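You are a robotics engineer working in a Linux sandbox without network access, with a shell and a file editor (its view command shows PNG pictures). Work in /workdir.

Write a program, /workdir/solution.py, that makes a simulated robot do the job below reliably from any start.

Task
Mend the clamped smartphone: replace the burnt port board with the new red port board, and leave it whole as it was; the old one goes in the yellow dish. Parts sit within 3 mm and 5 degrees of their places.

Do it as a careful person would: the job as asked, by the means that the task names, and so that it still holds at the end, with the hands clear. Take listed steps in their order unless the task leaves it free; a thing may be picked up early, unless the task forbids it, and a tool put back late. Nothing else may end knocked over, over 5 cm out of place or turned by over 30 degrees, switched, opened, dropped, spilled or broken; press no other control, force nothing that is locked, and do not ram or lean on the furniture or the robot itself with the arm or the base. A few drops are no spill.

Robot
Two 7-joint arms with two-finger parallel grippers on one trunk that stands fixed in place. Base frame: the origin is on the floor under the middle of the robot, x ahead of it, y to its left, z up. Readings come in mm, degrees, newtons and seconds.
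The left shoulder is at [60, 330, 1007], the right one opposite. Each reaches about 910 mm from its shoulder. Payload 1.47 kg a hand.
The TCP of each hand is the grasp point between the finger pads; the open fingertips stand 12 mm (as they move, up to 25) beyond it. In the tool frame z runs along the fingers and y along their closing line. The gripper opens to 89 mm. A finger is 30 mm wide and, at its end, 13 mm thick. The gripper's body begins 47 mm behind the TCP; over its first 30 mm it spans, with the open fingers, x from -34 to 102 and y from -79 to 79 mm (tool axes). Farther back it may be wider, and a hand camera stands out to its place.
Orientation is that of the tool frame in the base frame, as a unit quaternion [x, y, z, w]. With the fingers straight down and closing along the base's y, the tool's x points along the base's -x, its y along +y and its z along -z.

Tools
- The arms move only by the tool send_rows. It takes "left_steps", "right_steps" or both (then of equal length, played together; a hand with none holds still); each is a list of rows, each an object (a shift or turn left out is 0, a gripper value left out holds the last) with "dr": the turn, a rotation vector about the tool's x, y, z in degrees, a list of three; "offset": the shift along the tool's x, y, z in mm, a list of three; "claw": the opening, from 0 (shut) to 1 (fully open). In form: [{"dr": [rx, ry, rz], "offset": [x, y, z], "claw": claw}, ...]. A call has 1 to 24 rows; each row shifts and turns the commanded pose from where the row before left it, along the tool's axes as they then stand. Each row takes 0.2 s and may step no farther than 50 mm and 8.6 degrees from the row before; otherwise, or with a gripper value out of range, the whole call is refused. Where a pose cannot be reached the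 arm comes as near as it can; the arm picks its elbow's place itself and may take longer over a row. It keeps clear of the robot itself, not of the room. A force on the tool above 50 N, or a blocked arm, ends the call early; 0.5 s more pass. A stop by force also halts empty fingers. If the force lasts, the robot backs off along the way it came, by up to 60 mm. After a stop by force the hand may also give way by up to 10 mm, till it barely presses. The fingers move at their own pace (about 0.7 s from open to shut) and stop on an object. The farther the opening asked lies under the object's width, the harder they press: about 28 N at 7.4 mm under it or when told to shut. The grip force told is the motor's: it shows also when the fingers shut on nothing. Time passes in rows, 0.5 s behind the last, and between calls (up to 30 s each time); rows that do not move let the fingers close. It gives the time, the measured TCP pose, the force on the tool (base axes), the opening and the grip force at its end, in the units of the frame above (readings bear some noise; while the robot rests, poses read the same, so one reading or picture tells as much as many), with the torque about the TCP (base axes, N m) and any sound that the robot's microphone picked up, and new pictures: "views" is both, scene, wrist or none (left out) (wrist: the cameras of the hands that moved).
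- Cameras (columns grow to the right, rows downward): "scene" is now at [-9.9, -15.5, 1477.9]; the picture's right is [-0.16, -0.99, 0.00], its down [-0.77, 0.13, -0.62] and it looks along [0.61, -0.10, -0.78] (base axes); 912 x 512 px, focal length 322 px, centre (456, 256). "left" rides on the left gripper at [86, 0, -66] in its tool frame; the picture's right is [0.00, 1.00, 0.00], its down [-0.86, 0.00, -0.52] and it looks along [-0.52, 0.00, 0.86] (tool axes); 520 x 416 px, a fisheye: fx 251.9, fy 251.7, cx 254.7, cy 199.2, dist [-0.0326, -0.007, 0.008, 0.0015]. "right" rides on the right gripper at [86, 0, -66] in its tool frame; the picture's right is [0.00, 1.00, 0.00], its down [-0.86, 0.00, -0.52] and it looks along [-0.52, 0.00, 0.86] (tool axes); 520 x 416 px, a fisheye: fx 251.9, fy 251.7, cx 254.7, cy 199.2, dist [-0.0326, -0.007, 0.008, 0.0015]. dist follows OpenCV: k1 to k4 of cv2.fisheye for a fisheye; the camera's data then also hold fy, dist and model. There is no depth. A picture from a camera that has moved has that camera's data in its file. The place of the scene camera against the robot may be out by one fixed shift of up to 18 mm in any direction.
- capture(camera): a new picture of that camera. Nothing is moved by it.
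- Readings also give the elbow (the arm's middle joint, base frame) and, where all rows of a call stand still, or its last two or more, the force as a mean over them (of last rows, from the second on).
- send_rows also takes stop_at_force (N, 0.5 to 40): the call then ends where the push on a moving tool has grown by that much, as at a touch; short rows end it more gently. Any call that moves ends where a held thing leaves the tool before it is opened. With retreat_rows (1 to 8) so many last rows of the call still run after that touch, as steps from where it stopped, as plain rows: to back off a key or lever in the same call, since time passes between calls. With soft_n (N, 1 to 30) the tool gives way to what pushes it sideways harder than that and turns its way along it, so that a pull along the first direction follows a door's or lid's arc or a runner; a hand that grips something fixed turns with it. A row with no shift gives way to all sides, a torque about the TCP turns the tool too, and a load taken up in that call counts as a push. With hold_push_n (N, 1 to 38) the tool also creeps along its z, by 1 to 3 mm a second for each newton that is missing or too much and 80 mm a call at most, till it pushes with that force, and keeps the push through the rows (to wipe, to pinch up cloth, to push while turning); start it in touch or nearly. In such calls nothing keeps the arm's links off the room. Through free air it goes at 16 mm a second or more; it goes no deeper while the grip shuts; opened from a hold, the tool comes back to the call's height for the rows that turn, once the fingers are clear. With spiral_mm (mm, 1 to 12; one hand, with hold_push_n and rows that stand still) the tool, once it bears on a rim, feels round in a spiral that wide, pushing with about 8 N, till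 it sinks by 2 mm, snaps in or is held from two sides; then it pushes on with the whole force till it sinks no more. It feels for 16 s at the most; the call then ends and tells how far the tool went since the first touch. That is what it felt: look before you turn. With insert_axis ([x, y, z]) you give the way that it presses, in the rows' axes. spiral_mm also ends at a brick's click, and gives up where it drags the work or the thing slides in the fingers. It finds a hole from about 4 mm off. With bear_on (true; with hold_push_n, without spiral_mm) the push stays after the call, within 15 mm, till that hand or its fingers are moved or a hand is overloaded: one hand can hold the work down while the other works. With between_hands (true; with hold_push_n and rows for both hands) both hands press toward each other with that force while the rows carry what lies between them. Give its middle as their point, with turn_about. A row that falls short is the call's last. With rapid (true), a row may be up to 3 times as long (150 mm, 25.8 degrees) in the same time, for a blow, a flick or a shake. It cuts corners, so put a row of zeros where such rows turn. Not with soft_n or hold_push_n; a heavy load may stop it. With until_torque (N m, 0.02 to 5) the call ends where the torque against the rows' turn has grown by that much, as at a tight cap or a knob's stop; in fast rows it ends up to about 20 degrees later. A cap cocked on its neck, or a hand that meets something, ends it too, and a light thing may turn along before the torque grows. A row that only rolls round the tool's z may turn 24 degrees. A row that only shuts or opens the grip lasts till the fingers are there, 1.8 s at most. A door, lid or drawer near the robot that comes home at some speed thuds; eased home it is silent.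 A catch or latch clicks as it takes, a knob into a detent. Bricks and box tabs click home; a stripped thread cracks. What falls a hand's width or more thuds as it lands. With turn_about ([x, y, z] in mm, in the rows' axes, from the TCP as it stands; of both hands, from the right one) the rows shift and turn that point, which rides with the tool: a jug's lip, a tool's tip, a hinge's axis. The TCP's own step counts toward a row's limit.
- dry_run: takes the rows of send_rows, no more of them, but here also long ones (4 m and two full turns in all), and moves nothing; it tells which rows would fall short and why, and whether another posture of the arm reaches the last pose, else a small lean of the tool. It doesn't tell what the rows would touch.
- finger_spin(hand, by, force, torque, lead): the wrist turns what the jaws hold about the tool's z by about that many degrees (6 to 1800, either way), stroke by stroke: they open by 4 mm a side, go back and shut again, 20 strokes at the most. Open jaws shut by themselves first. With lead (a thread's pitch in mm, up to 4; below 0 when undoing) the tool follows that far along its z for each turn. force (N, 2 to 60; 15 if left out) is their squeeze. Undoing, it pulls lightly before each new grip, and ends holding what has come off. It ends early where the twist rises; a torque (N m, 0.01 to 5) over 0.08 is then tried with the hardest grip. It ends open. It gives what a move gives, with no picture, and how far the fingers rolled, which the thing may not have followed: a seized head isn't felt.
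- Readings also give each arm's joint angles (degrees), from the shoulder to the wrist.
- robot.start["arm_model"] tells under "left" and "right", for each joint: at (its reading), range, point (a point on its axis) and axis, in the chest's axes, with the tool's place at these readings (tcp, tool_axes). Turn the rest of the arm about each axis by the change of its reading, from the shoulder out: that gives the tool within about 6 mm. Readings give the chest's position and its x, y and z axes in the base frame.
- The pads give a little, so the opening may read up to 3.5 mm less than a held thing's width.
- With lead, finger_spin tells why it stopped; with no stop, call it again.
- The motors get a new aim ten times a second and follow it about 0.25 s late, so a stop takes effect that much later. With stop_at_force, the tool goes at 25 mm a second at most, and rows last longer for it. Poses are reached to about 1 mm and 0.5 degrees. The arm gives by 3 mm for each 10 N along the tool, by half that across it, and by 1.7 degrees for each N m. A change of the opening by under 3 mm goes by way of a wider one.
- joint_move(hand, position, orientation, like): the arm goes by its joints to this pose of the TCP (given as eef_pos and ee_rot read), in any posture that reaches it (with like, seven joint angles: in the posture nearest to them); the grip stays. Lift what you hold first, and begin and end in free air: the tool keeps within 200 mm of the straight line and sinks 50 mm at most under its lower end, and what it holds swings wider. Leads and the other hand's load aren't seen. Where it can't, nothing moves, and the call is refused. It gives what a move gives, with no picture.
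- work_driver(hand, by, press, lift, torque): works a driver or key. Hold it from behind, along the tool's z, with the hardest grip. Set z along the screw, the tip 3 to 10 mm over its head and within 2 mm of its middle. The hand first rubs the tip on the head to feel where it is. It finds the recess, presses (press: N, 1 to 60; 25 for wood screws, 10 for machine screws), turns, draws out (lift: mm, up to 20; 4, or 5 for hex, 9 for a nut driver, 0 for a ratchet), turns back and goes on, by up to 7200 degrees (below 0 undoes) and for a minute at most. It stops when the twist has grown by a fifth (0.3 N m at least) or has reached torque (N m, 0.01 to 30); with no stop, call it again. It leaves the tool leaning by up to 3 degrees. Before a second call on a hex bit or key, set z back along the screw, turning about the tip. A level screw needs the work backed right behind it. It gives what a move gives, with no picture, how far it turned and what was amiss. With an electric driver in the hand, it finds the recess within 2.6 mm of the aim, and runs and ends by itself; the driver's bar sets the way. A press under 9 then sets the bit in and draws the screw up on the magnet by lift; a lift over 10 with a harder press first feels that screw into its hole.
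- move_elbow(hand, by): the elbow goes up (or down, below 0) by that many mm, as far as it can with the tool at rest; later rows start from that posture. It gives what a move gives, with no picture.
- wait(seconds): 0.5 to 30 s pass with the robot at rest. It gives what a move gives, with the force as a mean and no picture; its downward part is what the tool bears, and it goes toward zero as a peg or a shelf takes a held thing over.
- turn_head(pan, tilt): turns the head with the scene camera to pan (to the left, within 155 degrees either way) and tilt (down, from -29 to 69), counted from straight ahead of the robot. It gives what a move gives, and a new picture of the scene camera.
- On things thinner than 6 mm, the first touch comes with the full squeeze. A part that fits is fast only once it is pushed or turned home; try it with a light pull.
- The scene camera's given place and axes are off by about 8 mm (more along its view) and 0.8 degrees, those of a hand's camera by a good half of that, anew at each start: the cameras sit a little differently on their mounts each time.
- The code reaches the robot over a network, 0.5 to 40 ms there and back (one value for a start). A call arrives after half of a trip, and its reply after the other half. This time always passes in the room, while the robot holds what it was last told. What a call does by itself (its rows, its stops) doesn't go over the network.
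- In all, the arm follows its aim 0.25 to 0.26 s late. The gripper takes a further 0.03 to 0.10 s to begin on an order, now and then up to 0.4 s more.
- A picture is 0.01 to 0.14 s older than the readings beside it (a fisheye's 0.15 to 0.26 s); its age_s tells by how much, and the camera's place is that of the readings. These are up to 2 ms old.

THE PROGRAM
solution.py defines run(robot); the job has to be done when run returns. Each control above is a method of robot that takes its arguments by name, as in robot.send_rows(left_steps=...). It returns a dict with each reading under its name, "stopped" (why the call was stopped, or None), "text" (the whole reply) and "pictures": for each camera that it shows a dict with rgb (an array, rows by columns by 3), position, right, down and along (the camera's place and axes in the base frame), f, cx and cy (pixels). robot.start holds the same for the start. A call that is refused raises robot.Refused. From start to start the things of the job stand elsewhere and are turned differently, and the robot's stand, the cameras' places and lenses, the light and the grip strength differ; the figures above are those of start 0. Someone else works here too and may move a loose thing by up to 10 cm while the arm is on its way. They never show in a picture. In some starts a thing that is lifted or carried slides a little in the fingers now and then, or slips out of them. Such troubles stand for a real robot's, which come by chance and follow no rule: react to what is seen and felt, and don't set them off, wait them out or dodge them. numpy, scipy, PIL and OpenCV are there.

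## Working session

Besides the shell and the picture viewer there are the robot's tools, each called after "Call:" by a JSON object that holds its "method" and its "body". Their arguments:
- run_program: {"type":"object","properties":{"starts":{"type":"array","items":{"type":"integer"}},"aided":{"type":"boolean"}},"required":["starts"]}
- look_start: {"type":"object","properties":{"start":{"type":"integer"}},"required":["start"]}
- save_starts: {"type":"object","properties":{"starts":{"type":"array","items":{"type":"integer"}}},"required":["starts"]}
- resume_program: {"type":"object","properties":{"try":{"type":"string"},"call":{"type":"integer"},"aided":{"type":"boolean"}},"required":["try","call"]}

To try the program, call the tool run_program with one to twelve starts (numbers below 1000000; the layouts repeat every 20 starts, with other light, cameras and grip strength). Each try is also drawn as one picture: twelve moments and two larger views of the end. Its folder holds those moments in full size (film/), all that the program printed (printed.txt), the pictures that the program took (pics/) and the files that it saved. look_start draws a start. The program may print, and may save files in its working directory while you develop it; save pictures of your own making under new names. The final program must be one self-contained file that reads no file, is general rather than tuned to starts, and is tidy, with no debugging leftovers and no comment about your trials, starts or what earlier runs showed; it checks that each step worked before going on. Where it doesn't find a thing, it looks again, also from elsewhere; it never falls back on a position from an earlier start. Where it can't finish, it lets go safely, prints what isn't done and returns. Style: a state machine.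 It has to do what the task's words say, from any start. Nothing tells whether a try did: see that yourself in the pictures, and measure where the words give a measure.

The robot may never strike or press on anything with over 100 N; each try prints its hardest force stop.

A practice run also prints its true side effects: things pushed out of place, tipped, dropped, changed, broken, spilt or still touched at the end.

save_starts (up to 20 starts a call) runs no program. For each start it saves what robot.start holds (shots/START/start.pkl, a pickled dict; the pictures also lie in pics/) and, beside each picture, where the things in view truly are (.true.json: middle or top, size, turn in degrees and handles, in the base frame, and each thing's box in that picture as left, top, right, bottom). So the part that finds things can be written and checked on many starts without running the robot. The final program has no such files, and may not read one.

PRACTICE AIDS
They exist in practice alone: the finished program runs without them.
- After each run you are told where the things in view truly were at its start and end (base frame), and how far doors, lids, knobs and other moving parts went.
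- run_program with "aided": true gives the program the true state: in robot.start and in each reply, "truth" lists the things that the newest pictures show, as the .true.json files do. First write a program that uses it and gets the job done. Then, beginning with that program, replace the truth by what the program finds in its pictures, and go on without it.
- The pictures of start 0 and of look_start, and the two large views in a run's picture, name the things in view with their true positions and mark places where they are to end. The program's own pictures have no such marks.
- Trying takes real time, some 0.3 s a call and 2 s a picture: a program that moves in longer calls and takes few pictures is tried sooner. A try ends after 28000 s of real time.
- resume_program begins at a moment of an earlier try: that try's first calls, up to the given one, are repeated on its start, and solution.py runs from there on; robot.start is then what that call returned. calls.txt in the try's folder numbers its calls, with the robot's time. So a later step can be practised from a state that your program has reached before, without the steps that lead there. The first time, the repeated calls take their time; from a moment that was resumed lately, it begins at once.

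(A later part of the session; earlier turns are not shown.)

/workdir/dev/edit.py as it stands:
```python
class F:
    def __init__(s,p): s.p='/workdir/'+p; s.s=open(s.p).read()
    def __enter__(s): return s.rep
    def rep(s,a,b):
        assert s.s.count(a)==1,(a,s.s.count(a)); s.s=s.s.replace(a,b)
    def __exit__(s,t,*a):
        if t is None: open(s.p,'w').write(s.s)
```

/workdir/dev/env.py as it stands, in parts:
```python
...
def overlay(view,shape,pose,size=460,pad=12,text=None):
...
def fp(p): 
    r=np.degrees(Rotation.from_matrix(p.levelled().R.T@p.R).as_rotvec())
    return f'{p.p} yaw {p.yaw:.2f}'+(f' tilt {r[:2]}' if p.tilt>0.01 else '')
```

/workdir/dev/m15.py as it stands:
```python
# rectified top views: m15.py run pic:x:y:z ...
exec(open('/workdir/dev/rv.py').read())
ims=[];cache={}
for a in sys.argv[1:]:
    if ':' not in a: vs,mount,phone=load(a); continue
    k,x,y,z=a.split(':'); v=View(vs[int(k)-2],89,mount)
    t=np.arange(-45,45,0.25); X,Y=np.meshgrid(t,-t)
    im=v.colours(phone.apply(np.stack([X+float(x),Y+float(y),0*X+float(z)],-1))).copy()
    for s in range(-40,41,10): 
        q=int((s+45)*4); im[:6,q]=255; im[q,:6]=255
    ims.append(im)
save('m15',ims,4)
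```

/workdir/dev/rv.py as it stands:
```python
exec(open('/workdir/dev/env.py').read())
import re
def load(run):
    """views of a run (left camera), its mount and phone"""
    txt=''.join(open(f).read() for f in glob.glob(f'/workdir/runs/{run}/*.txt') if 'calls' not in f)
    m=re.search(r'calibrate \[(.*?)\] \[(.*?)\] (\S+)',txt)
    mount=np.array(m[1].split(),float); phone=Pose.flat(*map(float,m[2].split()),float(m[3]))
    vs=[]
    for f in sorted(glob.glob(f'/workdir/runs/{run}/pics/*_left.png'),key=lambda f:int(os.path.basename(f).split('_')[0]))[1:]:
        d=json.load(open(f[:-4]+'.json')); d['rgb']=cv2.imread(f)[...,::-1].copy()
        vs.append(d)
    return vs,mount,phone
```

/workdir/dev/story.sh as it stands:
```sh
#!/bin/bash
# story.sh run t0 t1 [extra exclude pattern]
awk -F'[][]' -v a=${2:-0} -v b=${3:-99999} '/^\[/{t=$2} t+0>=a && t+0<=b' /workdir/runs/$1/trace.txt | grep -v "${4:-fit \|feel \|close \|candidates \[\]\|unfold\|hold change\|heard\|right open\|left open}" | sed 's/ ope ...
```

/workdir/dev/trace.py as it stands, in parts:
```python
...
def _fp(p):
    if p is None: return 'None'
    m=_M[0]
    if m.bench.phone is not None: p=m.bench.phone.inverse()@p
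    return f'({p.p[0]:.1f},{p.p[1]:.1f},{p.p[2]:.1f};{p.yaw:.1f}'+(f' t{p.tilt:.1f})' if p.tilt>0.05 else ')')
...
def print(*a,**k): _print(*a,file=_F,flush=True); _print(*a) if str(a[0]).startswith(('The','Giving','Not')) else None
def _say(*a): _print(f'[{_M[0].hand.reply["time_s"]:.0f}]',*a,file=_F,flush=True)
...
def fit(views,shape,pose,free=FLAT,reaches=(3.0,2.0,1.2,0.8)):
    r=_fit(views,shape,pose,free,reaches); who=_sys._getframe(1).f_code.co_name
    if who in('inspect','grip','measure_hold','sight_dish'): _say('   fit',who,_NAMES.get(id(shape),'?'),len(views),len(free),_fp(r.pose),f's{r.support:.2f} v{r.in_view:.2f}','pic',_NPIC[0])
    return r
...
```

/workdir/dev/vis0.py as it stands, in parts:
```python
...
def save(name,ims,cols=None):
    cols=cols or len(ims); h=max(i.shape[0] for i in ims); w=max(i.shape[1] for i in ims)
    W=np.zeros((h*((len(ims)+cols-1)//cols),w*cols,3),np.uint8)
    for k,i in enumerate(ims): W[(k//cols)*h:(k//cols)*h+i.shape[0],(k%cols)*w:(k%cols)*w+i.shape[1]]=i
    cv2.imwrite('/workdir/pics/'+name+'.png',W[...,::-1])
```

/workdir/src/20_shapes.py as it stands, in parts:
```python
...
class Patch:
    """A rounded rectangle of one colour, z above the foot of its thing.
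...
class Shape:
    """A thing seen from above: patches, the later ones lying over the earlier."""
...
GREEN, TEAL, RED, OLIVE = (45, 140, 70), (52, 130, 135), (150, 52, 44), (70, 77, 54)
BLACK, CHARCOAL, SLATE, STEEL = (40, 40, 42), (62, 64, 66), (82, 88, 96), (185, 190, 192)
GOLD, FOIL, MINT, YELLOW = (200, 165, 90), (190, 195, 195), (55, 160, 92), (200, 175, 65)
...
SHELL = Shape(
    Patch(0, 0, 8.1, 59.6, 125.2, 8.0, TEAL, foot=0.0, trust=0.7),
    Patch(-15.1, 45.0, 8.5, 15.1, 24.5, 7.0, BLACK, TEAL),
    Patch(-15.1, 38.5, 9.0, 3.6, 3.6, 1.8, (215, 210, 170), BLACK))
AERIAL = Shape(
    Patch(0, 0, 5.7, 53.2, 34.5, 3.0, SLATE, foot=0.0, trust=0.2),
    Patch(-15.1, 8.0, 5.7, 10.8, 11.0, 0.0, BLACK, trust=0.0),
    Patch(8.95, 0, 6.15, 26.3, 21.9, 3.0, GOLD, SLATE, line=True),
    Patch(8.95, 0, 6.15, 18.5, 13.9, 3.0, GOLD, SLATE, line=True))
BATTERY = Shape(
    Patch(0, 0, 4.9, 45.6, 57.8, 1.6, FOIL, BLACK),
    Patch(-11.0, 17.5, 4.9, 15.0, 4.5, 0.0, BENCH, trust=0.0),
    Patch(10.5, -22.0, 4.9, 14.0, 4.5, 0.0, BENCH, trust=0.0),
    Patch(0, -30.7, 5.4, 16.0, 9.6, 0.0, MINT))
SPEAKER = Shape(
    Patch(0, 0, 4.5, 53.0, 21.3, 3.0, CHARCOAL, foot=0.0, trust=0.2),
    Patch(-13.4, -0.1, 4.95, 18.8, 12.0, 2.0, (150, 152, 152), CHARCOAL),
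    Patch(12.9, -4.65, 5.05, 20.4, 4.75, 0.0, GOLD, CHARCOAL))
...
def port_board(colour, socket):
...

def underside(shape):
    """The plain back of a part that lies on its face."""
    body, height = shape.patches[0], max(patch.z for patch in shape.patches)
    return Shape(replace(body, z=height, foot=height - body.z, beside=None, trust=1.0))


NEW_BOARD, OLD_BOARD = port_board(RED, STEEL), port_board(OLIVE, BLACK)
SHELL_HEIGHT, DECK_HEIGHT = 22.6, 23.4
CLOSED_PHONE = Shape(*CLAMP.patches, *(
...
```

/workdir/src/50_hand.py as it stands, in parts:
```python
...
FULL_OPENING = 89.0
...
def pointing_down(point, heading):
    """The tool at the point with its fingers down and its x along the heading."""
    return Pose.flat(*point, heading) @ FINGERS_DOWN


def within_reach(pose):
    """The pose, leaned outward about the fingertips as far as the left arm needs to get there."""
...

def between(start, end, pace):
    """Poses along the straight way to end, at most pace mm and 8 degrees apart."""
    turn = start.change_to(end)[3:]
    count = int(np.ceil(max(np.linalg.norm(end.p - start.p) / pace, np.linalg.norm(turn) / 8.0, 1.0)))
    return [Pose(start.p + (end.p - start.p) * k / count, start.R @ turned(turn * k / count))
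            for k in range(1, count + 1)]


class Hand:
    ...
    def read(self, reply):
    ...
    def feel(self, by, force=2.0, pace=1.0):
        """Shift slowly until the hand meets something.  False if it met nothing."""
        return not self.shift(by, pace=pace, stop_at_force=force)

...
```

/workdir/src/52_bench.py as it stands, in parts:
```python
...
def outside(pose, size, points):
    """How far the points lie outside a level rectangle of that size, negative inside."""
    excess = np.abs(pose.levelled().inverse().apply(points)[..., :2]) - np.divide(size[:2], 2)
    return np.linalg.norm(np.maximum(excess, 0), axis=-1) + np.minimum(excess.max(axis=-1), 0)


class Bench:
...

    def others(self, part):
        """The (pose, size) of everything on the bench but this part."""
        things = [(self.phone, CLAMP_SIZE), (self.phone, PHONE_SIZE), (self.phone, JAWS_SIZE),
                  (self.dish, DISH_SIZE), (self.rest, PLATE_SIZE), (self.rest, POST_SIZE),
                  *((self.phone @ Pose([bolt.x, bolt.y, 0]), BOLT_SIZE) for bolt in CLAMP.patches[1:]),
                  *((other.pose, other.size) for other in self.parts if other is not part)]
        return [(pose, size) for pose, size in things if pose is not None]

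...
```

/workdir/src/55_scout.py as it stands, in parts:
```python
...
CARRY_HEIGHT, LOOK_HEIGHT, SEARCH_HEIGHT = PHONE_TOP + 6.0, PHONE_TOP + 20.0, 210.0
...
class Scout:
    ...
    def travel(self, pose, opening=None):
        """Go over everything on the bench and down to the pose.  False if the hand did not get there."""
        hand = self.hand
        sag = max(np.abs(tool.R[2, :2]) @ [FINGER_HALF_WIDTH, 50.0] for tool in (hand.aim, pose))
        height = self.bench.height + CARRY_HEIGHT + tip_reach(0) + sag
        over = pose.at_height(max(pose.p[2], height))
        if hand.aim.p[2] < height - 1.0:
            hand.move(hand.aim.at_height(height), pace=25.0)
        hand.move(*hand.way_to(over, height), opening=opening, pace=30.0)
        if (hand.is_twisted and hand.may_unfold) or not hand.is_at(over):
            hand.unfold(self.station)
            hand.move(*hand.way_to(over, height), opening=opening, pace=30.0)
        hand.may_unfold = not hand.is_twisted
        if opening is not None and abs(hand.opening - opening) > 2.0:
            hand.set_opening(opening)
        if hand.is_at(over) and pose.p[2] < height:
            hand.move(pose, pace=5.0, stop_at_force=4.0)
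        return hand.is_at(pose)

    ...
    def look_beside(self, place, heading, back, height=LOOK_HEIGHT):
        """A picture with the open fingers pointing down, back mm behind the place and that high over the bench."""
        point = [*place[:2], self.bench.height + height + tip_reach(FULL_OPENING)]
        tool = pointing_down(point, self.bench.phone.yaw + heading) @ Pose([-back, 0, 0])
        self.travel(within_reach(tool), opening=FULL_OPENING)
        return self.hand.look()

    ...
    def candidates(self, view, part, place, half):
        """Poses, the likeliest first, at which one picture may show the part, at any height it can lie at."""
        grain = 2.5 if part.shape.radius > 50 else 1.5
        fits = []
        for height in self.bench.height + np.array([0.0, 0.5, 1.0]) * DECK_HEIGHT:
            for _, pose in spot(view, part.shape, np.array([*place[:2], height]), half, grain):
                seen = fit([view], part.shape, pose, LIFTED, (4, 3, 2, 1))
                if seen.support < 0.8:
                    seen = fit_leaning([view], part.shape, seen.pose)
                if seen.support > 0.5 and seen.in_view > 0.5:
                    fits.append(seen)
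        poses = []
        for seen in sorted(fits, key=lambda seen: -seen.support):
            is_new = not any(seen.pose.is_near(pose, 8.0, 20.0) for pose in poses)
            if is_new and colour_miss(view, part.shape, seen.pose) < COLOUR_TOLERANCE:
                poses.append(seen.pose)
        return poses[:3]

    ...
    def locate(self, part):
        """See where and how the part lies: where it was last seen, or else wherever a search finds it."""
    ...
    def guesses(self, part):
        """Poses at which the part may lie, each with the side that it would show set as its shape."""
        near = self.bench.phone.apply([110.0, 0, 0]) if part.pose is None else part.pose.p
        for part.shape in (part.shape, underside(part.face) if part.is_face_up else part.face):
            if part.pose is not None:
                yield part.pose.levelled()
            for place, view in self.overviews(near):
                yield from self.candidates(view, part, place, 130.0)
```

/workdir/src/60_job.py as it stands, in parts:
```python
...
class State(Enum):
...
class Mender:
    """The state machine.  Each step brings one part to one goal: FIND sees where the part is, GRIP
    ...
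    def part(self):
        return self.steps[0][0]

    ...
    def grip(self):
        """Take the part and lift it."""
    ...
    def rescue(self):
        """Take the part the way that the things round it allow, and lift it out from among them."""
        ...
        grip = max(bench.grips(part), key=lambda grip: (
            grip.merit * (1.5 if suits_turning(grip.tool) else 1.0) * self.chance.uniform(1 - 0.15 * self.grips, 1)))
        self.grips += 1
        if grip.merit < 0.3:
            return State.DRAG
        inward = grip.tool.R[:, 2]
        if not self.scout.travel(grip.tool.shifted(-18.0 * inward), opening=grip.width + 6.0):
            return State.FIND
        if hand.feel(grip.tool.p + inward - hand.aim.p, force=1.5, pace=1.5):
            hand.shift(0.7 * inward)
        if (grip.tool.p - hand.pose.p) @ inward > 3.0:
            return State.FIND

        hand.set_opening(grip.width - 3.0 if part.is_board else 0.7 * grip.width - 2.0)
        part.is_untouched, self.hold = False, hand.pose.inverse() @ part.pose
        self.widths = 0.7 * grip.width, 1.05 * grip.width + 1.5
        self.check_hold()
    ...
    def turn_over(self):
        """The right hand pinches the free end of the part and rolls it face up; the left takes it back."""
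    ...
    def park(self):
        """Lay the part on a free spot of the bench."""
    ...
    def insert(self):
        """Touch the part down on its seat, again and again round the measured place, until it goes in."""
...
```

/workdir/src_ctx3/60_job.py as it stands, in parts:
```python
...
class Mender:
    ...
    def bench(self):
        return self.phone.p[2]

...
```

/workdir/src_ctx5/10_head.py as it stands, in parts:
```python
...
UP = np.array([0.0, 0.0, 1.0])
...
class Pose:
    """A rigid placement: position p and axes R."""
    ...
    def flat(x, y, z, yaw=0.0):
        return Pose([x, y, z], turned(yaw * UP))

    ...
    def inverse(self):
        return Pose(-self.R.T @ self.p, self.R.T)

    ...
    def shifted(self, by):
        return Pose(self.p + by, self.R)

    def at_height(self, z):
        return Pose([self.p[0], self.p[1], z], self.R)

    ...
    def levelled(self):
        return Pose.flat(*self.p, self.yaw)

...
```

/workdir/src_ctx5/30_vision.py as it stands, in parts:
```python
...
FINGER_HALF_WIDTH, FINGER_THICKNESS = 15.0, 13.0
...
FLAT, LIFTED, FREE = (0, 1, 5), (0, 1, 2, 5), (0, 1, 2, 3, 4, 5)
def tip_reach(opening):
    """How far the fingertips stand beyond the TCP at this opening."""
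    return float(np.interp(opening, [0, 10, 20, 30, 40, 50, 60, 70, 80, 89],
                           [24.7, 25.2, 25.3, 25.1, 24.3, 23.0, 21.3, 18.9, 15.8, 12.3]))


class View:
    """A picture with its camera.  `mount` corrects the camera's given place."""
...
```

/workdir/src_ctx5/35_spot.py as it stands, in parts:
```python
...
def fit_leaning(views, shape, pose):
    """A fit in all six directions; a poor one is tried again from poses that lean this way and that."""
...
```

View /workdir/pics/m15.png

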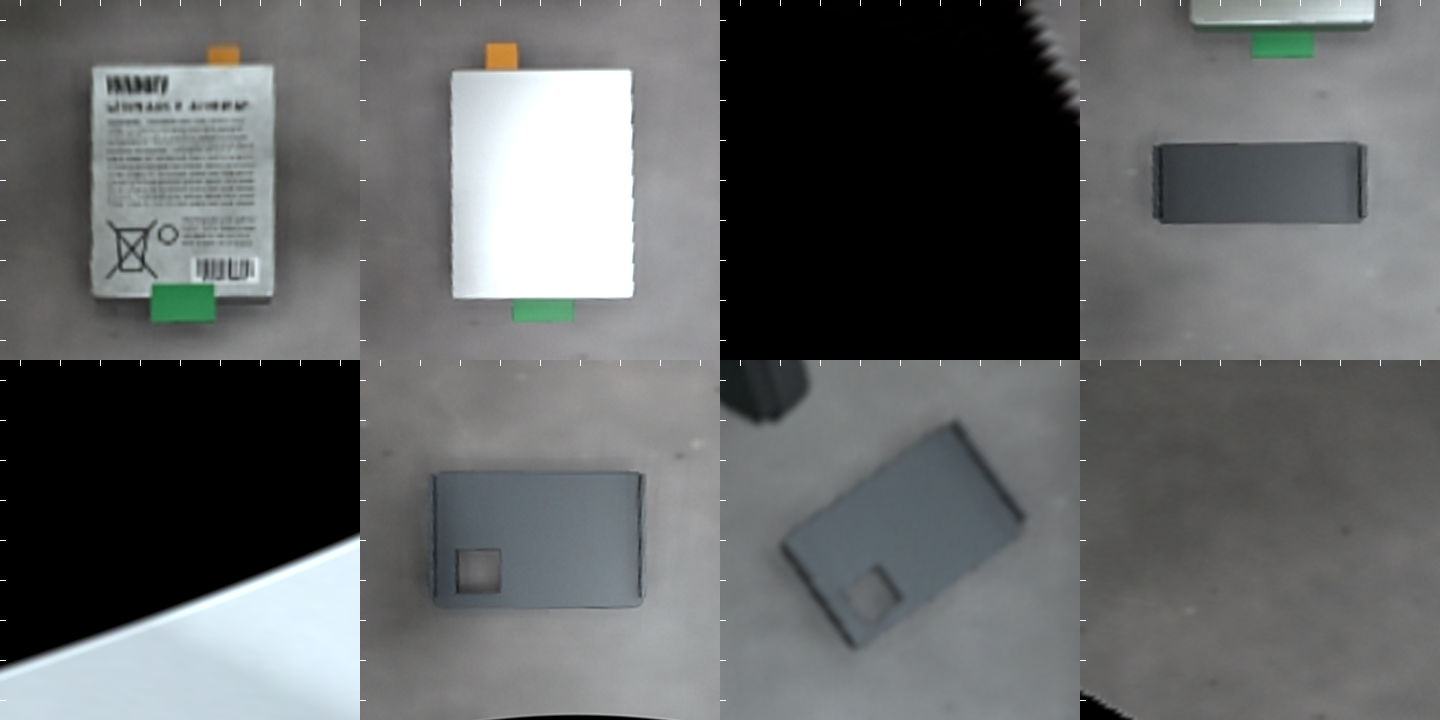

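```bash
cd /workdir; python3 - <<'E'
exec(open('dev/edit.py').read())
with F('src/20_shapes.py') as rep:
    rep('''def underside(shape):
    """The plain back of a part that lies on its face."""
    body, height = shape.patches[0], max(patch.z for patch in shape.patches)
    return Shape(replace(body, z=height, foot=height - body.z, beside=None, trust=1.0))


NEW_BOARD, OLD_BOARD = port_board(RED, STEEL), port_board(OLIVE, BLACK)
''','''def bridge(width, length, height, colour):
    """A plate with a leg at each end, lying on its face."""
    return Shape(Patch(0, 0, 1.5, width, length, 1.5, colour, foot=0.5),
                 *(Patch(x, 0, height, 1.0, length - 3.0, 0.0, colour, foot=0.5, trust=0.7)
                   for x in (0.5 - width / 2, width / 2 - 0.5)))


NEW_BOARD, OLD_BOARD = port_board(RED, STEEL), port_board(OLIVE, BLACK)
UNDERSIDES = {SHELL: Shape(Patch(0, 0, 8.5, 59.6, 125.2, 8.0, TEAL, foot=2.0)),
              AERIAL: bridge(53.2, 34.0, 6.1, SLATE), SPEAKER: bridge(53.0, 20.5, 5.0, CHARCOAL),
              BATTERY: Shape(Patch(0, 0, 5.4, 45.6, 57.8, 1.6, FOIL, foot=0.5)),
              NEW_BOARD: Shape(Patch(0, 0, 3.2, 46.0, 17.0, 1.0, RED, foot=2.2)),
              OLD_BOARD: Shape(Patch(0, 0, 3.2, 46.0, 17.0, 1.0, OLIVE, foot=2.2))}
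''')
with F('src/55_scout.py') as rep:
    rep("underside(part.face)","UNDERSIDES[part.face]")
E
sed -i 's/int(k)-2/int(k)-(1 if vs and NEW else 2)/' dev/m10.py dev/m15.py
sed -i 's/^def load(run):/NEW=True\ndef load(run):\n    global NEW; NEW=int(run[:3])>=34/' dev/rv.py
cat > dev/m16.py <<'E'
exec(open('/workdir/dev/rv.py').read())
def t(run,shape,pairs):
    vs,mount,phone=load(run); o=1 if NEW else 2
    for a,b,x,y,yaw in pairs:
        V=[View(vs[k-o],89,mount) for k in (a,b)]
        g=phone@Pose.flat(x,y,0,yaw)
        s1=fit(V[:1],shape,g,LIFTED,(4,3,2,1)); s2=fit(V,shape,s1.pose,LIFTED); s3=fit_leaning(V,shape,s2.pose)
        fl=fit(V,shape,s3.pose.levelled().at_height(phone.p[2]),FLAT,(3,2,1.2,0.8))
        print(run,a,b,*[f'| {fp(phone.inverse()@s.pose)} s{s.support:.2f}' for s in (s2,s3,fl)])
    return V,s3.pose
import re
def auto(run,name,t0=0,t1=9999):
    out=[];pic=None
    for l in open(f'/workdir/runs/{run}/trace.txt'):
        m=re.search(r'fit inspect \? 2 4 \((.*?),(.*?),.*?;(\S+?)[ )].*pic (\d+)',l)
        if m: pic=(int(m[4])-1,int(m[4]),float(m[1]),float(m[2]),float(m[3]))
        if 'FIND '+name in l and pic and t0<int(l[1:l.index(']')])<t1: out.append(pic)
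        if 'FIND' in l: pic=None
    return out
ims=[]
for run,name,sh,n in (('035_start0','speaker',SPEAKER,5),('035_start2','speaker',SPEAKER,4),('035_start0','aerial',AERIAL,3),('035_start2','aerial',AERIAL,3),('035_start0','back',SHELL,2),('035_start9','back',SHELL,2)):
    V,p=t(run,UNDERSIDES[sh],auto(run,name)[:n])
    if run.endswith('0'): ims+=[overlay(v,UNDERSIDES[sh],p,400) for v in V]
V,p=t('033_start105',UNDERSIDES[NEW_BOARD],[(44,50,100,4,30)]); ims+=[overlay(v,UNDERSIDES[NEW_BOARD],p,400) for v in V]
save('m16',ims,4)
E
python3 dev/m16.py | sed 's/  */ /g'
```

```text
035_start0 90 91 | [-114.12 -78.47 -0.5 ] yaw -179.69 s0.73 | [-114.1 -78.5 -0.45] yaw -179.94 tilt [0.27 0.64] s0.75 | [-114.12 -78.63 0. ] yaw -179.74 s0.73
035_start0 92 93 | [-191.8 -76.93 -0.75] yaw -179.43 s0.84 | [-191.81 -76.95 -0.64] yaw -179.64 tilt [1.41 0.49] s0.86 | [-191.79 -77.06 0. ] yaw -179.58 s0.75
035_start0 94 95 | [-179.23 -77.04 -0.82] yaw -179.57 s0.80 | [-179.28 -77.05 -0.79] yaw -179.55 tilt [-0.22 -0.08] s0.74 | [-179.25 -77.19 0. ] yaw -179.54 s0.76
035_start0 96 97 | [-165. -77.67 -0.54] yaw -179.83 s0.79 | [-165.03 -77.69 -0.58] yaw -179.75 tilt [1.99 0.11] s0.78 | [-164.97 -77.74 0. ] yaw -179.75 s0.68
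035_start0 98 99 | [-192.57 -77.98 -0.78] yaw -178.43 s0.75 | [-192.59 -78. -0.74] yaw -178.58 tilt [0.96 0.58] s0.78 | [-192.54 -78.14 0. ] yaw -178.51 s0.71
035_start2 74 75 | [-109.18 -73.8 -9.28] yaw 0.34 s0.47 | [-111.02 -72.02 -17.94] yaw 0.88 tilt [-21.9 0.54] s0.48 | [-111.04 -73.37 0. ] yaw 2.60 s0.42
035_start2 109 110 | [-108.52 -77.96 -9.34] yaw 0.34 s0.45 | [-108.75 -77.93 -7.43] yaw 2.89 tilt [7.32 7.05] s0.49 | [-108.52 -78.91 0. ] yaw 1.65 s0.38
035_start2 123 124 | [-111.54 -82.28 -1.04] yaw -179.70 s0.75 | [-111.56 -82.3 -0.98] yaw -179.78 tilt [0.77 0.29] s0.75 | [-111.56 -82.47 0. ] yaw -179.67 s0.65
035_start2 125 126 | [-193.33 -79.58 -1.02] yaw -0.44 s0.74 | [-193.33 -79.59 -1.03] yaw -0.43 tilt [-0.51 -0.02] s0.74 | [-193.35 -79.78 0. ] yaw -0.48 s0.71
035_start0 58 59 | [-111.23 61.04 2.18] yaw 0.16 s0.63 | [-111.96 61.23 0.28] yaw -0.88 tilt [ 4.28 -1.74] s0.63 | [-111.91 60.74 0. ] yaw 0.01 s0.72
035_start2 52 53 | [-109.14 62.51 -0.02] yaw 0.76 s0.66 | [-109.24 62.16 -0.58] yaw -0.19 tilt [ 3.96 -2. ] s0.65 | [-109.15 61.62 0. ] yaw 0.75 s0.56
035_start0 39 40 | [-209.98 30.99 -4.91] yaw 0.30 s0.84 | [-209.95 30.95 -4.51] yaw 0.33 tilt [ 0.23 -2.16] s0.83 | [-210.53 30.03 0. ] yaw -0.09 s0.51
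035_start9 33 34 | [-211.09 32. -5.41] yaw 0.13 s0.81 | [-211.3 30.89 -4.56] yaw 0.52 tilt [2.31 0.83] s0.74 | [-211.78 28.93 0. ] yaw 0.04 s0.47
033_start105 44 50 | [99.79 4.85 4.5 ] yaw 29.56 s0.91 | [99.89 4.7 4.87] yaw 29.60 tilt [-4.75 -0.08] s0.99 | [98.82 6.09 0. ] yaw 29.69 s0.47
```

View /workdir/pics/m16.png

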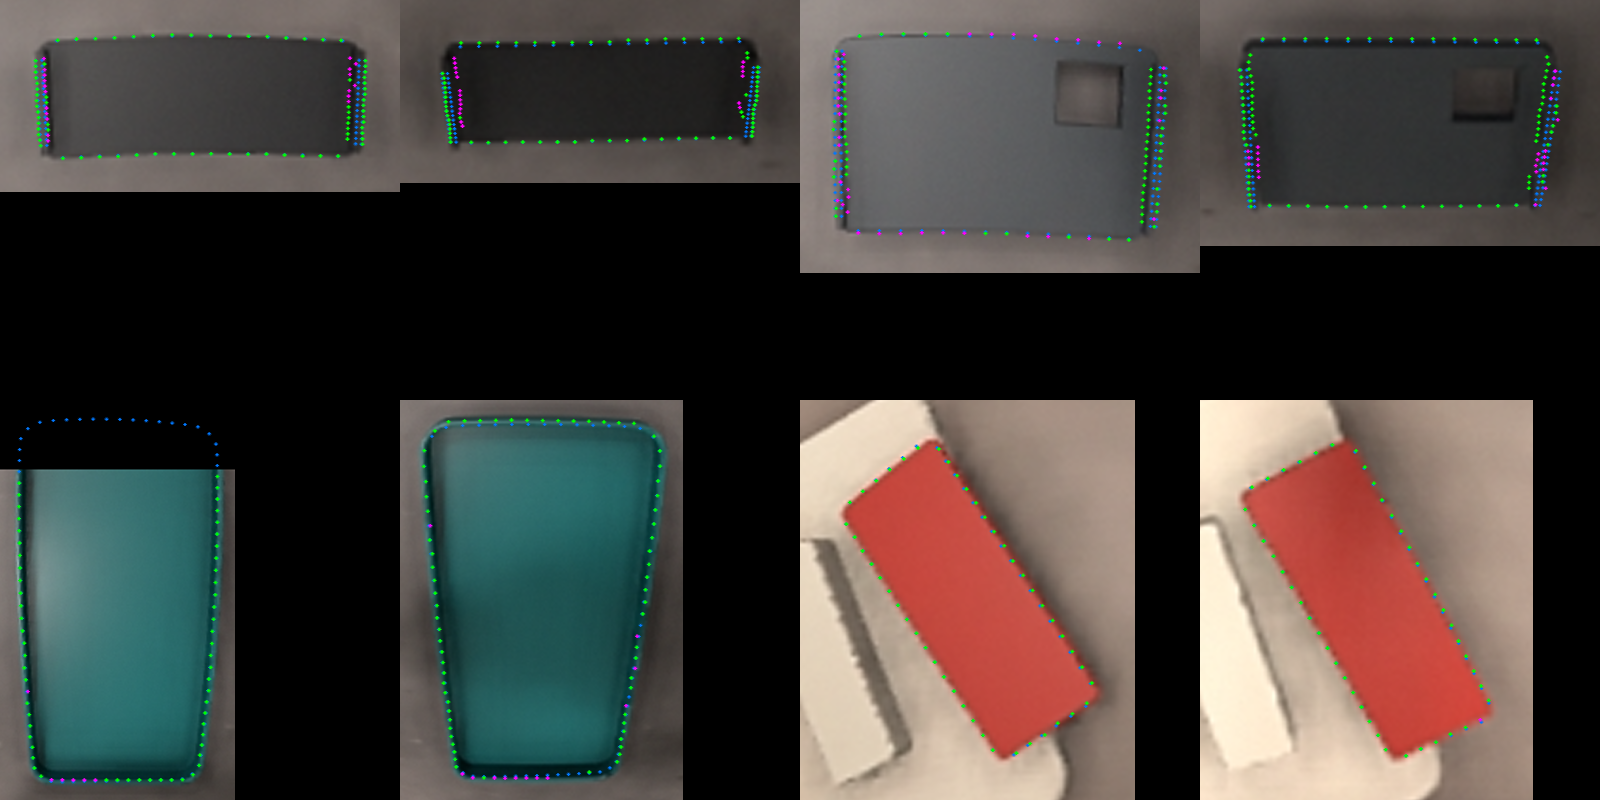

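```bash
cd /workdir; python3 - <<'E'
exec(open('dev/edit.py').read())
with F('src/20_shapes.py') as rep:
    rep("foot=0.5, trust=0.7)","foot=0.5, trust=0.2)")
    rep("Patch(0, 0, 8.5, 59.6, 125.2, 8.0, TEAL, foot=2.0)","Patch(0, 0, 8.5, 57.6, 123.0, 7.0, TEAL, foot=7.0)")
    rep("bridge(53.2, 34.0, 6.1, SLATE), SPEAKER: bridge(53.0, 20.5, 5.0, CHARCOAL)","bridge(53.0, 34.4, 5.6, SLATE), SPEAKER: bridge(52.8, 20.5, 4.5, CHARCOAL)")
E
python3 dev/m16.py | sed 's/  */ /g' | cut -d'|' -f1,3,4; dev/story.sh 035_start2 0 2000 'fit \|unfold\|heard\|candidates\|lower_bes' | grep -B9 -A1 'left the fingers'; grep -h candidates runs/03[023]_*/*.txt | grep -o '([-0-9.]*,[-0-9.]*,[-0-9.]*;' | tr -d '(;' | awk -F, '{print int($3/5+100)*5-500}' | sort -n | uniq -c | tr '\n' ' '
```

```text
035_start0 90 91 | [-114.28 -78.49 -0.45] yaw -179.75 tilt [0.25 0.14] s0.85 | [-114.2 -78.63 0. ] yaw -179.75 s0.87
035_start0 92 93 | [-191.78 -76.98 -0.53] yaw -179.46 tilt [ 1.65 -0.19] s0.91 | [-191.81 -77.06 0. ] yaw -179.56 s0.82
035_start0 94 95 | [-179.67 -77.02 -0.89] yaw -179.51 tilt [-0.34 -0.16] s0.87 | [-179.29 -77.19 0. ] yaw -179.50 s0.83
035_start0 96 97 | [-165.4 -77.66 -0.69] yaw -179.68 tilt [ 1.95 -0.16] s0.88 | [-165.07 -77.74 0. ] yaw -179.74 s0.70
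035_start0 98 99 | [-193.03 -77.98 -0.83] yaw -178.54 tilt [0.92 0.49] s0.87 | [-192.61 -78.14 0. ] yaw -178.47 s0.79
035_start2 74 75 | [-109.89 -75.75 2.5 ] yaw 0.51 tilt [-0.1 -0.14] s0.74 | [-109.14 -75.12 0. ] yaw 0.15 s0.35
035_start2 109 110 | [-110.42 -76.26 -17.32] yaw 0.48 tilt [-21.75 1.07] s0.59 | [-110.31 -77.16 0. ] yaw 0.51 s0.33
035_start2 123 124 | [-111.89 -82.25 -1.18] yaw -179.74 tilt [0.64 0.01] s0.85 | [-111.54 -82.47 0. ] yaw -179.70 s0.65
035_start2 125 126 | [-193.6 -79.56 -1.13] yaw -0.45 tilt [-0.64 -0.15] s0.88 | [-193.32 -79.78 0. ] yaw -0.46 s0.73
035_start0 58 59 | [-111.95 61.17 0.43] yaw -0.15 tilt [ 3.09 -0.69] s0.84 | [-111.95 61.15 0. ] yaw 0.03 s0.61
035_start2 52 53 | [-109.22 61.89 -0.02] yaw 0.76 tilt [ 2.74 -0.21] s0.81 | [-109.14 61.92 0. ] yaw 0.81 s0.68
035_start0 39 40 | [-209.85 28.71 -0.8 ] yaw 0.28 tilt [ 0.81 -0.06] s0.87 | [-209.81 28.39 0. ] yaw 0.37 s0.74
035_start9 33 34 | [-211.03 29.73 -1.02] yaw 0.16 tilt [1.19 0.44] s0.86 | [-211. 29.79 0. ] yaw 0.24 s0.70
033_start105 44 50 | [99.89 4.7 4.87] yaw 29.60 tilt [-4.75 -0.08] s0.99 | [98.82 6.09 0. ] yaw 29.69 s0.47
[777] close 43.0 w 53.1 gf 26.9 tip 1.23 fz 0.0
[778] GRIP speaker -> PARK (-0.1,-48.4,23.4;-0.7)
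[784] feel park 2.0 True tips [-111.43 -71.54 1.13] part (-111.7,-71.2,-0.1;0.2 t0.2) w 53.1
[786] PARK speaker -> FIND (-111.7,-71.2,-0.1;0.2 t0.2)
[792] FIND speaker -> NEXT (-111.8,-71.0,0.0;0.7)
[792] plan merit 0.94 w 53.0 tips [-111.78 -71.51 1.15] head -89 lean 0
[800] feel rescue 1.5 False tips [-112.93 -71.4 3.23] part w 26.4
[802] TRUE speaker [-110. -74. 2.] 0 0
[802] close 12.7 w 12.6 gf 0.1 tip 4.27 fz 4.1
The speaker left the fingers.
[811] FIND speaker -> RESCUE (-111.1,-75.8,0.0;0.3)
[811] plan merit 0.94 w 53.0 tips [-111.07 -76.32 1.15] head -90 lean 0
[819] feel rescue 1.5 False tips [-111.37 -74.98 1.63] part w 26.5
[820] TRUE speaker [-110. -79. 2.] 0 0
[820] close 12.7 w 12.1 gf 0.1 tip 4.38 fz 5.3
The speaker left the fingers.
[1048] FIND speaker -> RESCUE (-110.4,-80.2,0.0;-0.5)
      1 -50       1 -45       1 -20       2 -15       4 -10      30 -5      30 0      40 5      53 10      21 15      19 20       8 25       2 30       4 35       2 40       2 50       1 65 
```

```bash
cd /workdir; python3 - <<'E'
exec(open('dev/edit.py').read())
with F('src/50_hand.py') as rep:
    rep('''def between(start, end, pace):''','''def sag(pose):
    """How far the lean of the tool lowers the corners of the open fingers."""
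    return np.abs(pose.R[2, :2]) @ [FINGER_HALF_WIDTH, 50.0]


def between(start, end, pace):''')
with F('src/55_scout.py') as rep:
    rep('''        sag = max(np.abs(tool.R[2, :2]) @ [FINGER_HALF_WIDTH, 50.0] for tool in (hand.aim, pose))
        height = self.bench.height + CARRY_HEIGHT + tip_reach(0) + sag
''','''        height = self.bench.height + CARRY_HEIGHT + tip_reach(0) + max(sag(hand.aim), sag(pose))
''')
    rep('''        tool = pointing_down(point, self.bench.phone.yaw + heading) @ Pose([-back, 0, 0])
        self.travel(within_reach(tool), opening=FULL_OPENING)
''','''        tool = within_reach(pointing_down(point, self.bench.phone.yaw + heading) @ Pose([-back, 0, 0]))
        self.travel(tool.shifted(max(sag(tool) - 15.0, 0.0) * UP), opening=FULL_OPENING)
''')
    rep('''                if seen.support > 0.5 and seen.in_view > 0.5:
''','''                if seen.support > 0.5 and seen.in_view > 0.5 and self.bench.is_in_range(seen.pose):
''')
with F('src/52_bench.py') as rep:
    rep('''    def others(self, part):''','''    def is_in_range(self, pose):
        """Whether a part can have got there, by a fall or by another's hand."""
        return -20.0 < pose.p[2] - self.height < 45.0 and outside(self.phone, (480.0, 100.0), pose.p) < 115.0

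    def others(self, part):''')
with F('src/60_job.py') as rep:
    rep("hand.feel(grip.tool.p + inward - hand.aim.p","hand.feel(grip.tool.p + 2.5 * inward - hand.aim.p")
E
cat > dev/flip.py <<'E'


# ---- development only: turn each parked part face down
_flipped={'back shell','battery'}
_next=Mender.next_step
def _next2(s):
    p=s.part
    if s.goal is State.PARK and p.name not in _flipped:
        _flipped.add(p.name)
        for k in range(3):
            p.shape=Shape(*p.face.patches); turned_=False
            try:
                st=s.rescue()
                turned_=st is State.TURN_OVER
                if turned_: st=s.turn_over()
                if st is State.PARK: s.park()
            finally: p.shape=p.face
            if turned_: break
            s.scout.locate(p)
        _say('FLIPPED',p.name,_NPIC[0],_fp(p.pose))
        if p is not s.old: return State.FIND
    return _next(s)
Mender.next_step=_next2
_i=Mender.__init__
def _i2(s,r):
    _i(s,r); s.steps.insert(5,(s.new,State.PARK)); s.steps.insert(4,(s.old,State.PARK))
Mender.__init__=_i2
MOST_TRIES=14
E
dev/mk.sh dev/trace.py dev/flip.py
```

```text
(no output)
```

Call:
{"method": "run_program", "body": {"starts": [0,2,9], "aided": true}}

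```text
start 0: the program ran to its end; ended at 895 s after 476 calls; force stops 0; side effects: none; picture: runs/036_start0/film.png
truly, at the start (base frame, mm): red port board middle [578.0, -41.0, 794.0], turned -26.0 degrees; back shell middle [495.0, 43.0, 807.0], turned -45.0 degrees; yellow dish top [651.0, -134.0, 784.0], turned -45.0 degrees; felt cleaning pad middle [587.0, 220.0, 788.0]; board rest middle [578.0, -41.0, 786.0], turned -26.0 degrees; white parts tray middle [693.0, 128.0, 790.0], turned -45.0 degrees; yellow dish middle [651.0, -134.0, 791.0], turned -45.0 degrees; steel tweezers middle [768.0, 81.0, 784.0], turned 50.0 degrees; tweezer leg middle [756.0, 71.0, 784.0], turned to -0.0 degrees (shut 0.0, open 4.0)
truly, at the end (base frame, mm): red port board middle [578.0, -41.0, 794.0], turned -26.0 degrees; speaker module middle [301.0, 119.0, 782.0], turned 133.0 degrees; pouch battery middle [411.0, 112.0, 783.0], turned -45.0 degrees; aerial frame middle [459.0, 169.0, 783.0], turned -45.0 degrees; back shell middle [365.0, 214.0, 784.0], turned -45.0 degrees; burnt port board middle [460.0, 8.0, 805.0], turned -45.0 degrees; yellow dish top [651.0, -134.0, 784.0], turned -45.0 degrees; board rest middle [578.0, -41.0, 786.0], turned -26.0 degrees; white parts tray middle [693.0, 128.0, 790.0], turned -45.0 degrees; yellow dish middle [651.0, -134.0, 791.0], turned -45.0 degrees; felt cleaning pad middle [587.0, 220.0, 788.0]; steel tweezers middle [768.0, 81.0, 784.0], turned 50.0 degrees; tweezer leg middle [756.0, 71.0, 784.0], turned to -0.0 degrees (shut 0.0, open 4.0); precision screwdriver middle [831.0, 47.0, 788.0], turned 39.0 degrees; charging board middle [845.0, -59.0, 788.0], turned -37.0 degrees; fitted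 battery middle [877.0, -16.0, 788.0], turned -37.0 degrees
truly, parts that move: tweezer leg turns from 0 (shut) to 4 (open) degrees: -0 at the start, -0 to -0 on the way, -0 at the end; left brown drawer slides from 0 (shut) to 340 (open) mm: 0 at the start, 0 to 0 on the way, 0 at the end
The speaker left the fingers.
The speaker left the fingers.
The speaker left the fingers.
The speaker left the fingers.
The speaker left the fingers.
The speaker left the fingers.
The speaker left the fingers.
The speaker left the fingers.
The speaker left the fingers.
Giving up: too many tries with the speaker
Not done: park the speaker.
Not done: park the burnt port board.
Not done: discard the burnt port board.
Not done: park the red port board.
Not done: insert the red port board.
Not done: insert the speaker.
Not done: insert the battery.
Not done: insert the aerial frame.
Not done: insert the back shell.

start 2: the program ran to its end; ended at 867 s after 468 calls; force stops 0; side effects: none; picture: runs/036_start2/film.png
truly, at the start (base frame, mm): red port board middle [578.0, -45.0, 794.0], turned -45.0 degrees; back shell middle [530.0, 78.0, 807.0], turned -45.0 degrees; yellow dish top [686.0, -99.0, 784.0], turned -45.0 degrees; felt cleaning pad middle [622.0, 255.0, 788.0]; board rest middle [578.0, -45.0, 786.0], turned -45.0 degrees; yellow dish middle [686.0, -99.0, 791.0], turned -45.0 degrees; white parts tray middle [728.0, 163.0, 790.0], turned -45.0 degrees
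truly, at the end (base frame, mm): red port board middle [578.0, -45.0, 794.0], turned -45.0 degrees; speaker module middle [362.0, 158.0, 782.0], turned -48.0 degrees; pouch battery middle [445.0, 149.0, 783.0], turned -45.0 degrees; aerial frame middle [492.0, 201.0, 783.0], turned -45.0 degrees; back shell middle [402.0, 249.0, 784.0], turned -45.0 degrees; burnt port board middle [496.0, 43.0, 805.0], turned -45.0 degrees; yellow dish top [686.0, -99.0, 784.0], turned -45.0 degrees; board rest middle [578.0, -45.0, 786.0], turned -45.0 degrees; felt cleaning pad middle [622.0, 255.0, 788.0]; white parts tray middle [728.0, 163.0, 790.0], turned -45.0 degrees; yellow dish middle [686.0, -99.0, 791.0], turned -45.0 degrees; steel tweezers middle [804.0, 116.0, 784.0], turned 50.0 degrees; tweezer leg middle [791.0, 106.0, 784.0], turned to -0.0 degrees (shut 0.0, open 4.0); precision screwdriver middle [867.0, 82.0, 788.0], turned 39.0 degrees; charging board middle [880.0, -23.0, 788.0], turned -37.0 degrees; fitted battery middle [912.0, 19.0, 788.0], turned -37.0 degrees
truly, parts that move: tweezer leg turns from 0 (shut) to 4 (open) degrees: -0 at the start, -0 to -0 on the way, -0 at the end; left brown drawer slides from 0 (shut) to 340 (open) mm: 0 at the start, 0 to 0 on the way, 0 at the end
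The speaker left the fingers.
The speaker left the fingers.
The speaker left the fingers.
The speaker left the fingers.
The speaker left the fingers.
The speaker left the fingers.
The speaker left the fingers.
The speaker left the fingers.
The speaker left the fingers.
The speaker left the fingers.
Giving up: too many tries with the speaker
Not done: park the speaker.
Not done: park the burnt port board.
Not done: discard the burnt port board.
Not done: park the red port board.
Not done: insert the red port board.
Not done: insert the speaker.
Not done: insert the battery.
Not done: insert the aerial frame.
Not done: insert the back shell.

start 9: the program ran to its end; ended at 587 s after 298 calls; force stops 0; side effects: none; picture: runs/036_start9/film.png
truly, at the start (base frame, mm): red port board middle [647.0, 14.0, 794.0], turned -23.0 degrees; back shell middle [530.0, 78.0, 807.0], turned -45.0 degrees; yellow dish top [686.0, -99.0, 784.0], turned -45.0 degrees; felt cleaning pad middle [622.0, 255.0, 788.0]; board rest middle [647.0, 14.0, 786.0], turned -23.0 degrees; yellow dish middle [686.0, -99.0, 791.0], turned -45.0 degrees
truly, at the end (base frame, mm): red port board middle [647.0, 14.0, 794.0], turned -23.0 degrees; speaker module middle [497.0, 44.0, 806.0], turned -45.0 degrees; pouch battery middle [526.0, 73.0, 807.0], turned -45.0 degrees; aerial frame middle [438.0, 181.0, 783.0], turned 50.0 degrees; back shell middle [402.0, 248.0, 784.0], turned -45.0 degrees; burnt port board middle [496.0, 43.0, 805.0], turned -45.0 degrees; yellow dish top [686.0, -99.0, 784.0], turned -45.0 degrees; board rest middle [647.0, 14.0, 786.0], turned -23.0 degrees; felt cleaning pad middle [622.0, 255.0, 788.0]; white parts tray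 middle [728.0, 163.0, 790.0], turned -45.0 degrees; yellow dish middle [686.0, -99.0, 791.0], turned -45.0 degrees; steel tweezers middle [804.0, 116.0, 784.0], turned 50.0 degrees; tweezer leg middle [791.0, 106.0, 784.0], turned to -0.0 degrees (shut 0.0, open 4.0); precision screwdriver middle [867.0, 82.0, 788.0], turned 39.0 degrees; charging board middle [880.0, -23.0, 788.0], turned -37.0 degrees; fitted battery middle [912.0, 19.0, 788.0], turned -37.0 degrees
truly, parts that move: tweezer leg turns from 0 (shut) to 4 (open) degrees: -0 at the start, -0 to -0 on the way, -0 at the end; left brown drawer slides from 0 (shut) to 340 (open) mm: 0 at the start, 0 to 0 on the way, 0 at the end
The aerial frame left the fingers.
The aerial frame left the fingers.
The aerial frame left the fingers.
The aerial frame left the fingers.
The aerial frame left the fingers.
The aerial frame left the fingers.
The aerial frame left the fingers.
The aerial frame left the fingers.
The aerial frame left the fingers.
The aerial frame left the fingers.
Giving up: too many tries with the aerial frame
Not done: park the aerial frame.
Not done: park the battery.
Not done: park the speaker.
Not done: park the burnt port board.
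Not done: discard the burnt port board.
Not done: park the red port board.
Not done: insert the red port board.
Not done: insert the speaker.
Not done: insert the battery.
Not done: insert the aerial frame.
Not done: insert the back shell.
```

```bash
cd /workdir; ls; ls src dev; wc -l src/*.py; ls runs | tail -30
```

```text
__pycache__
dev
pics
runs
shots
solution.py
src
src_ctx3
src_ctx4
src_ctx5
start0
dev:
cal0.py
cases.pkl
cases.py
d0.npy
drop.py
drops.sh
e1.py
e10.py
e11.py
e12.py
e2.py
e3.py
e4.py
e5.py
e6.py
e7.py
e8.py
e9.py
edit.py
env.py
ev.py
ev2.py
ev3.py
ev4.py
flip.py
lib0.py
log.sh
m1.py
m10.py
m11.py
m12.py
m13.py
m14.py
m15.py
m16.py
m2.py
m3.py
m4.py
m5.py
m6.py
m7.py
m8.py
m9.py
mk.sh
mont.py
quiet.py
rv.py
story.sh
trace.py
vis0.py
x0.py
x1.py
x2.py
x3.py
x4.py
x5.py
x_probe.py
y1.py
y2.py
y3.py

src:
10_head.py
20_shapes.py
30_vision.py
35_spot.py
50_hand.py
52_bench.py
55_scout.py
60_job.py
   89 src/10_head.py
  147 src/20_shapes.py
  166 src/30_vision.py
  109 src/35_spot.py
  163 src/50_hand.py
  234 src/52_bench.py
  189 src/55_scout.py
  415 src/60_job.py
 1512 total
030_start5
030_start7
030_start9
031_start5
032_start1
032_start12
032_start17
032_start18
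032_start4
032_start9
033_start100
033_start101
033_start102
033_start103
033_start104
033_start105
033_start106
033_start107
033_start108
033_start109
033_start110
033_start111
034_start0
034_start4
035_start0
035_start2
035_start9
036_start0
036_start2
036_start9
```

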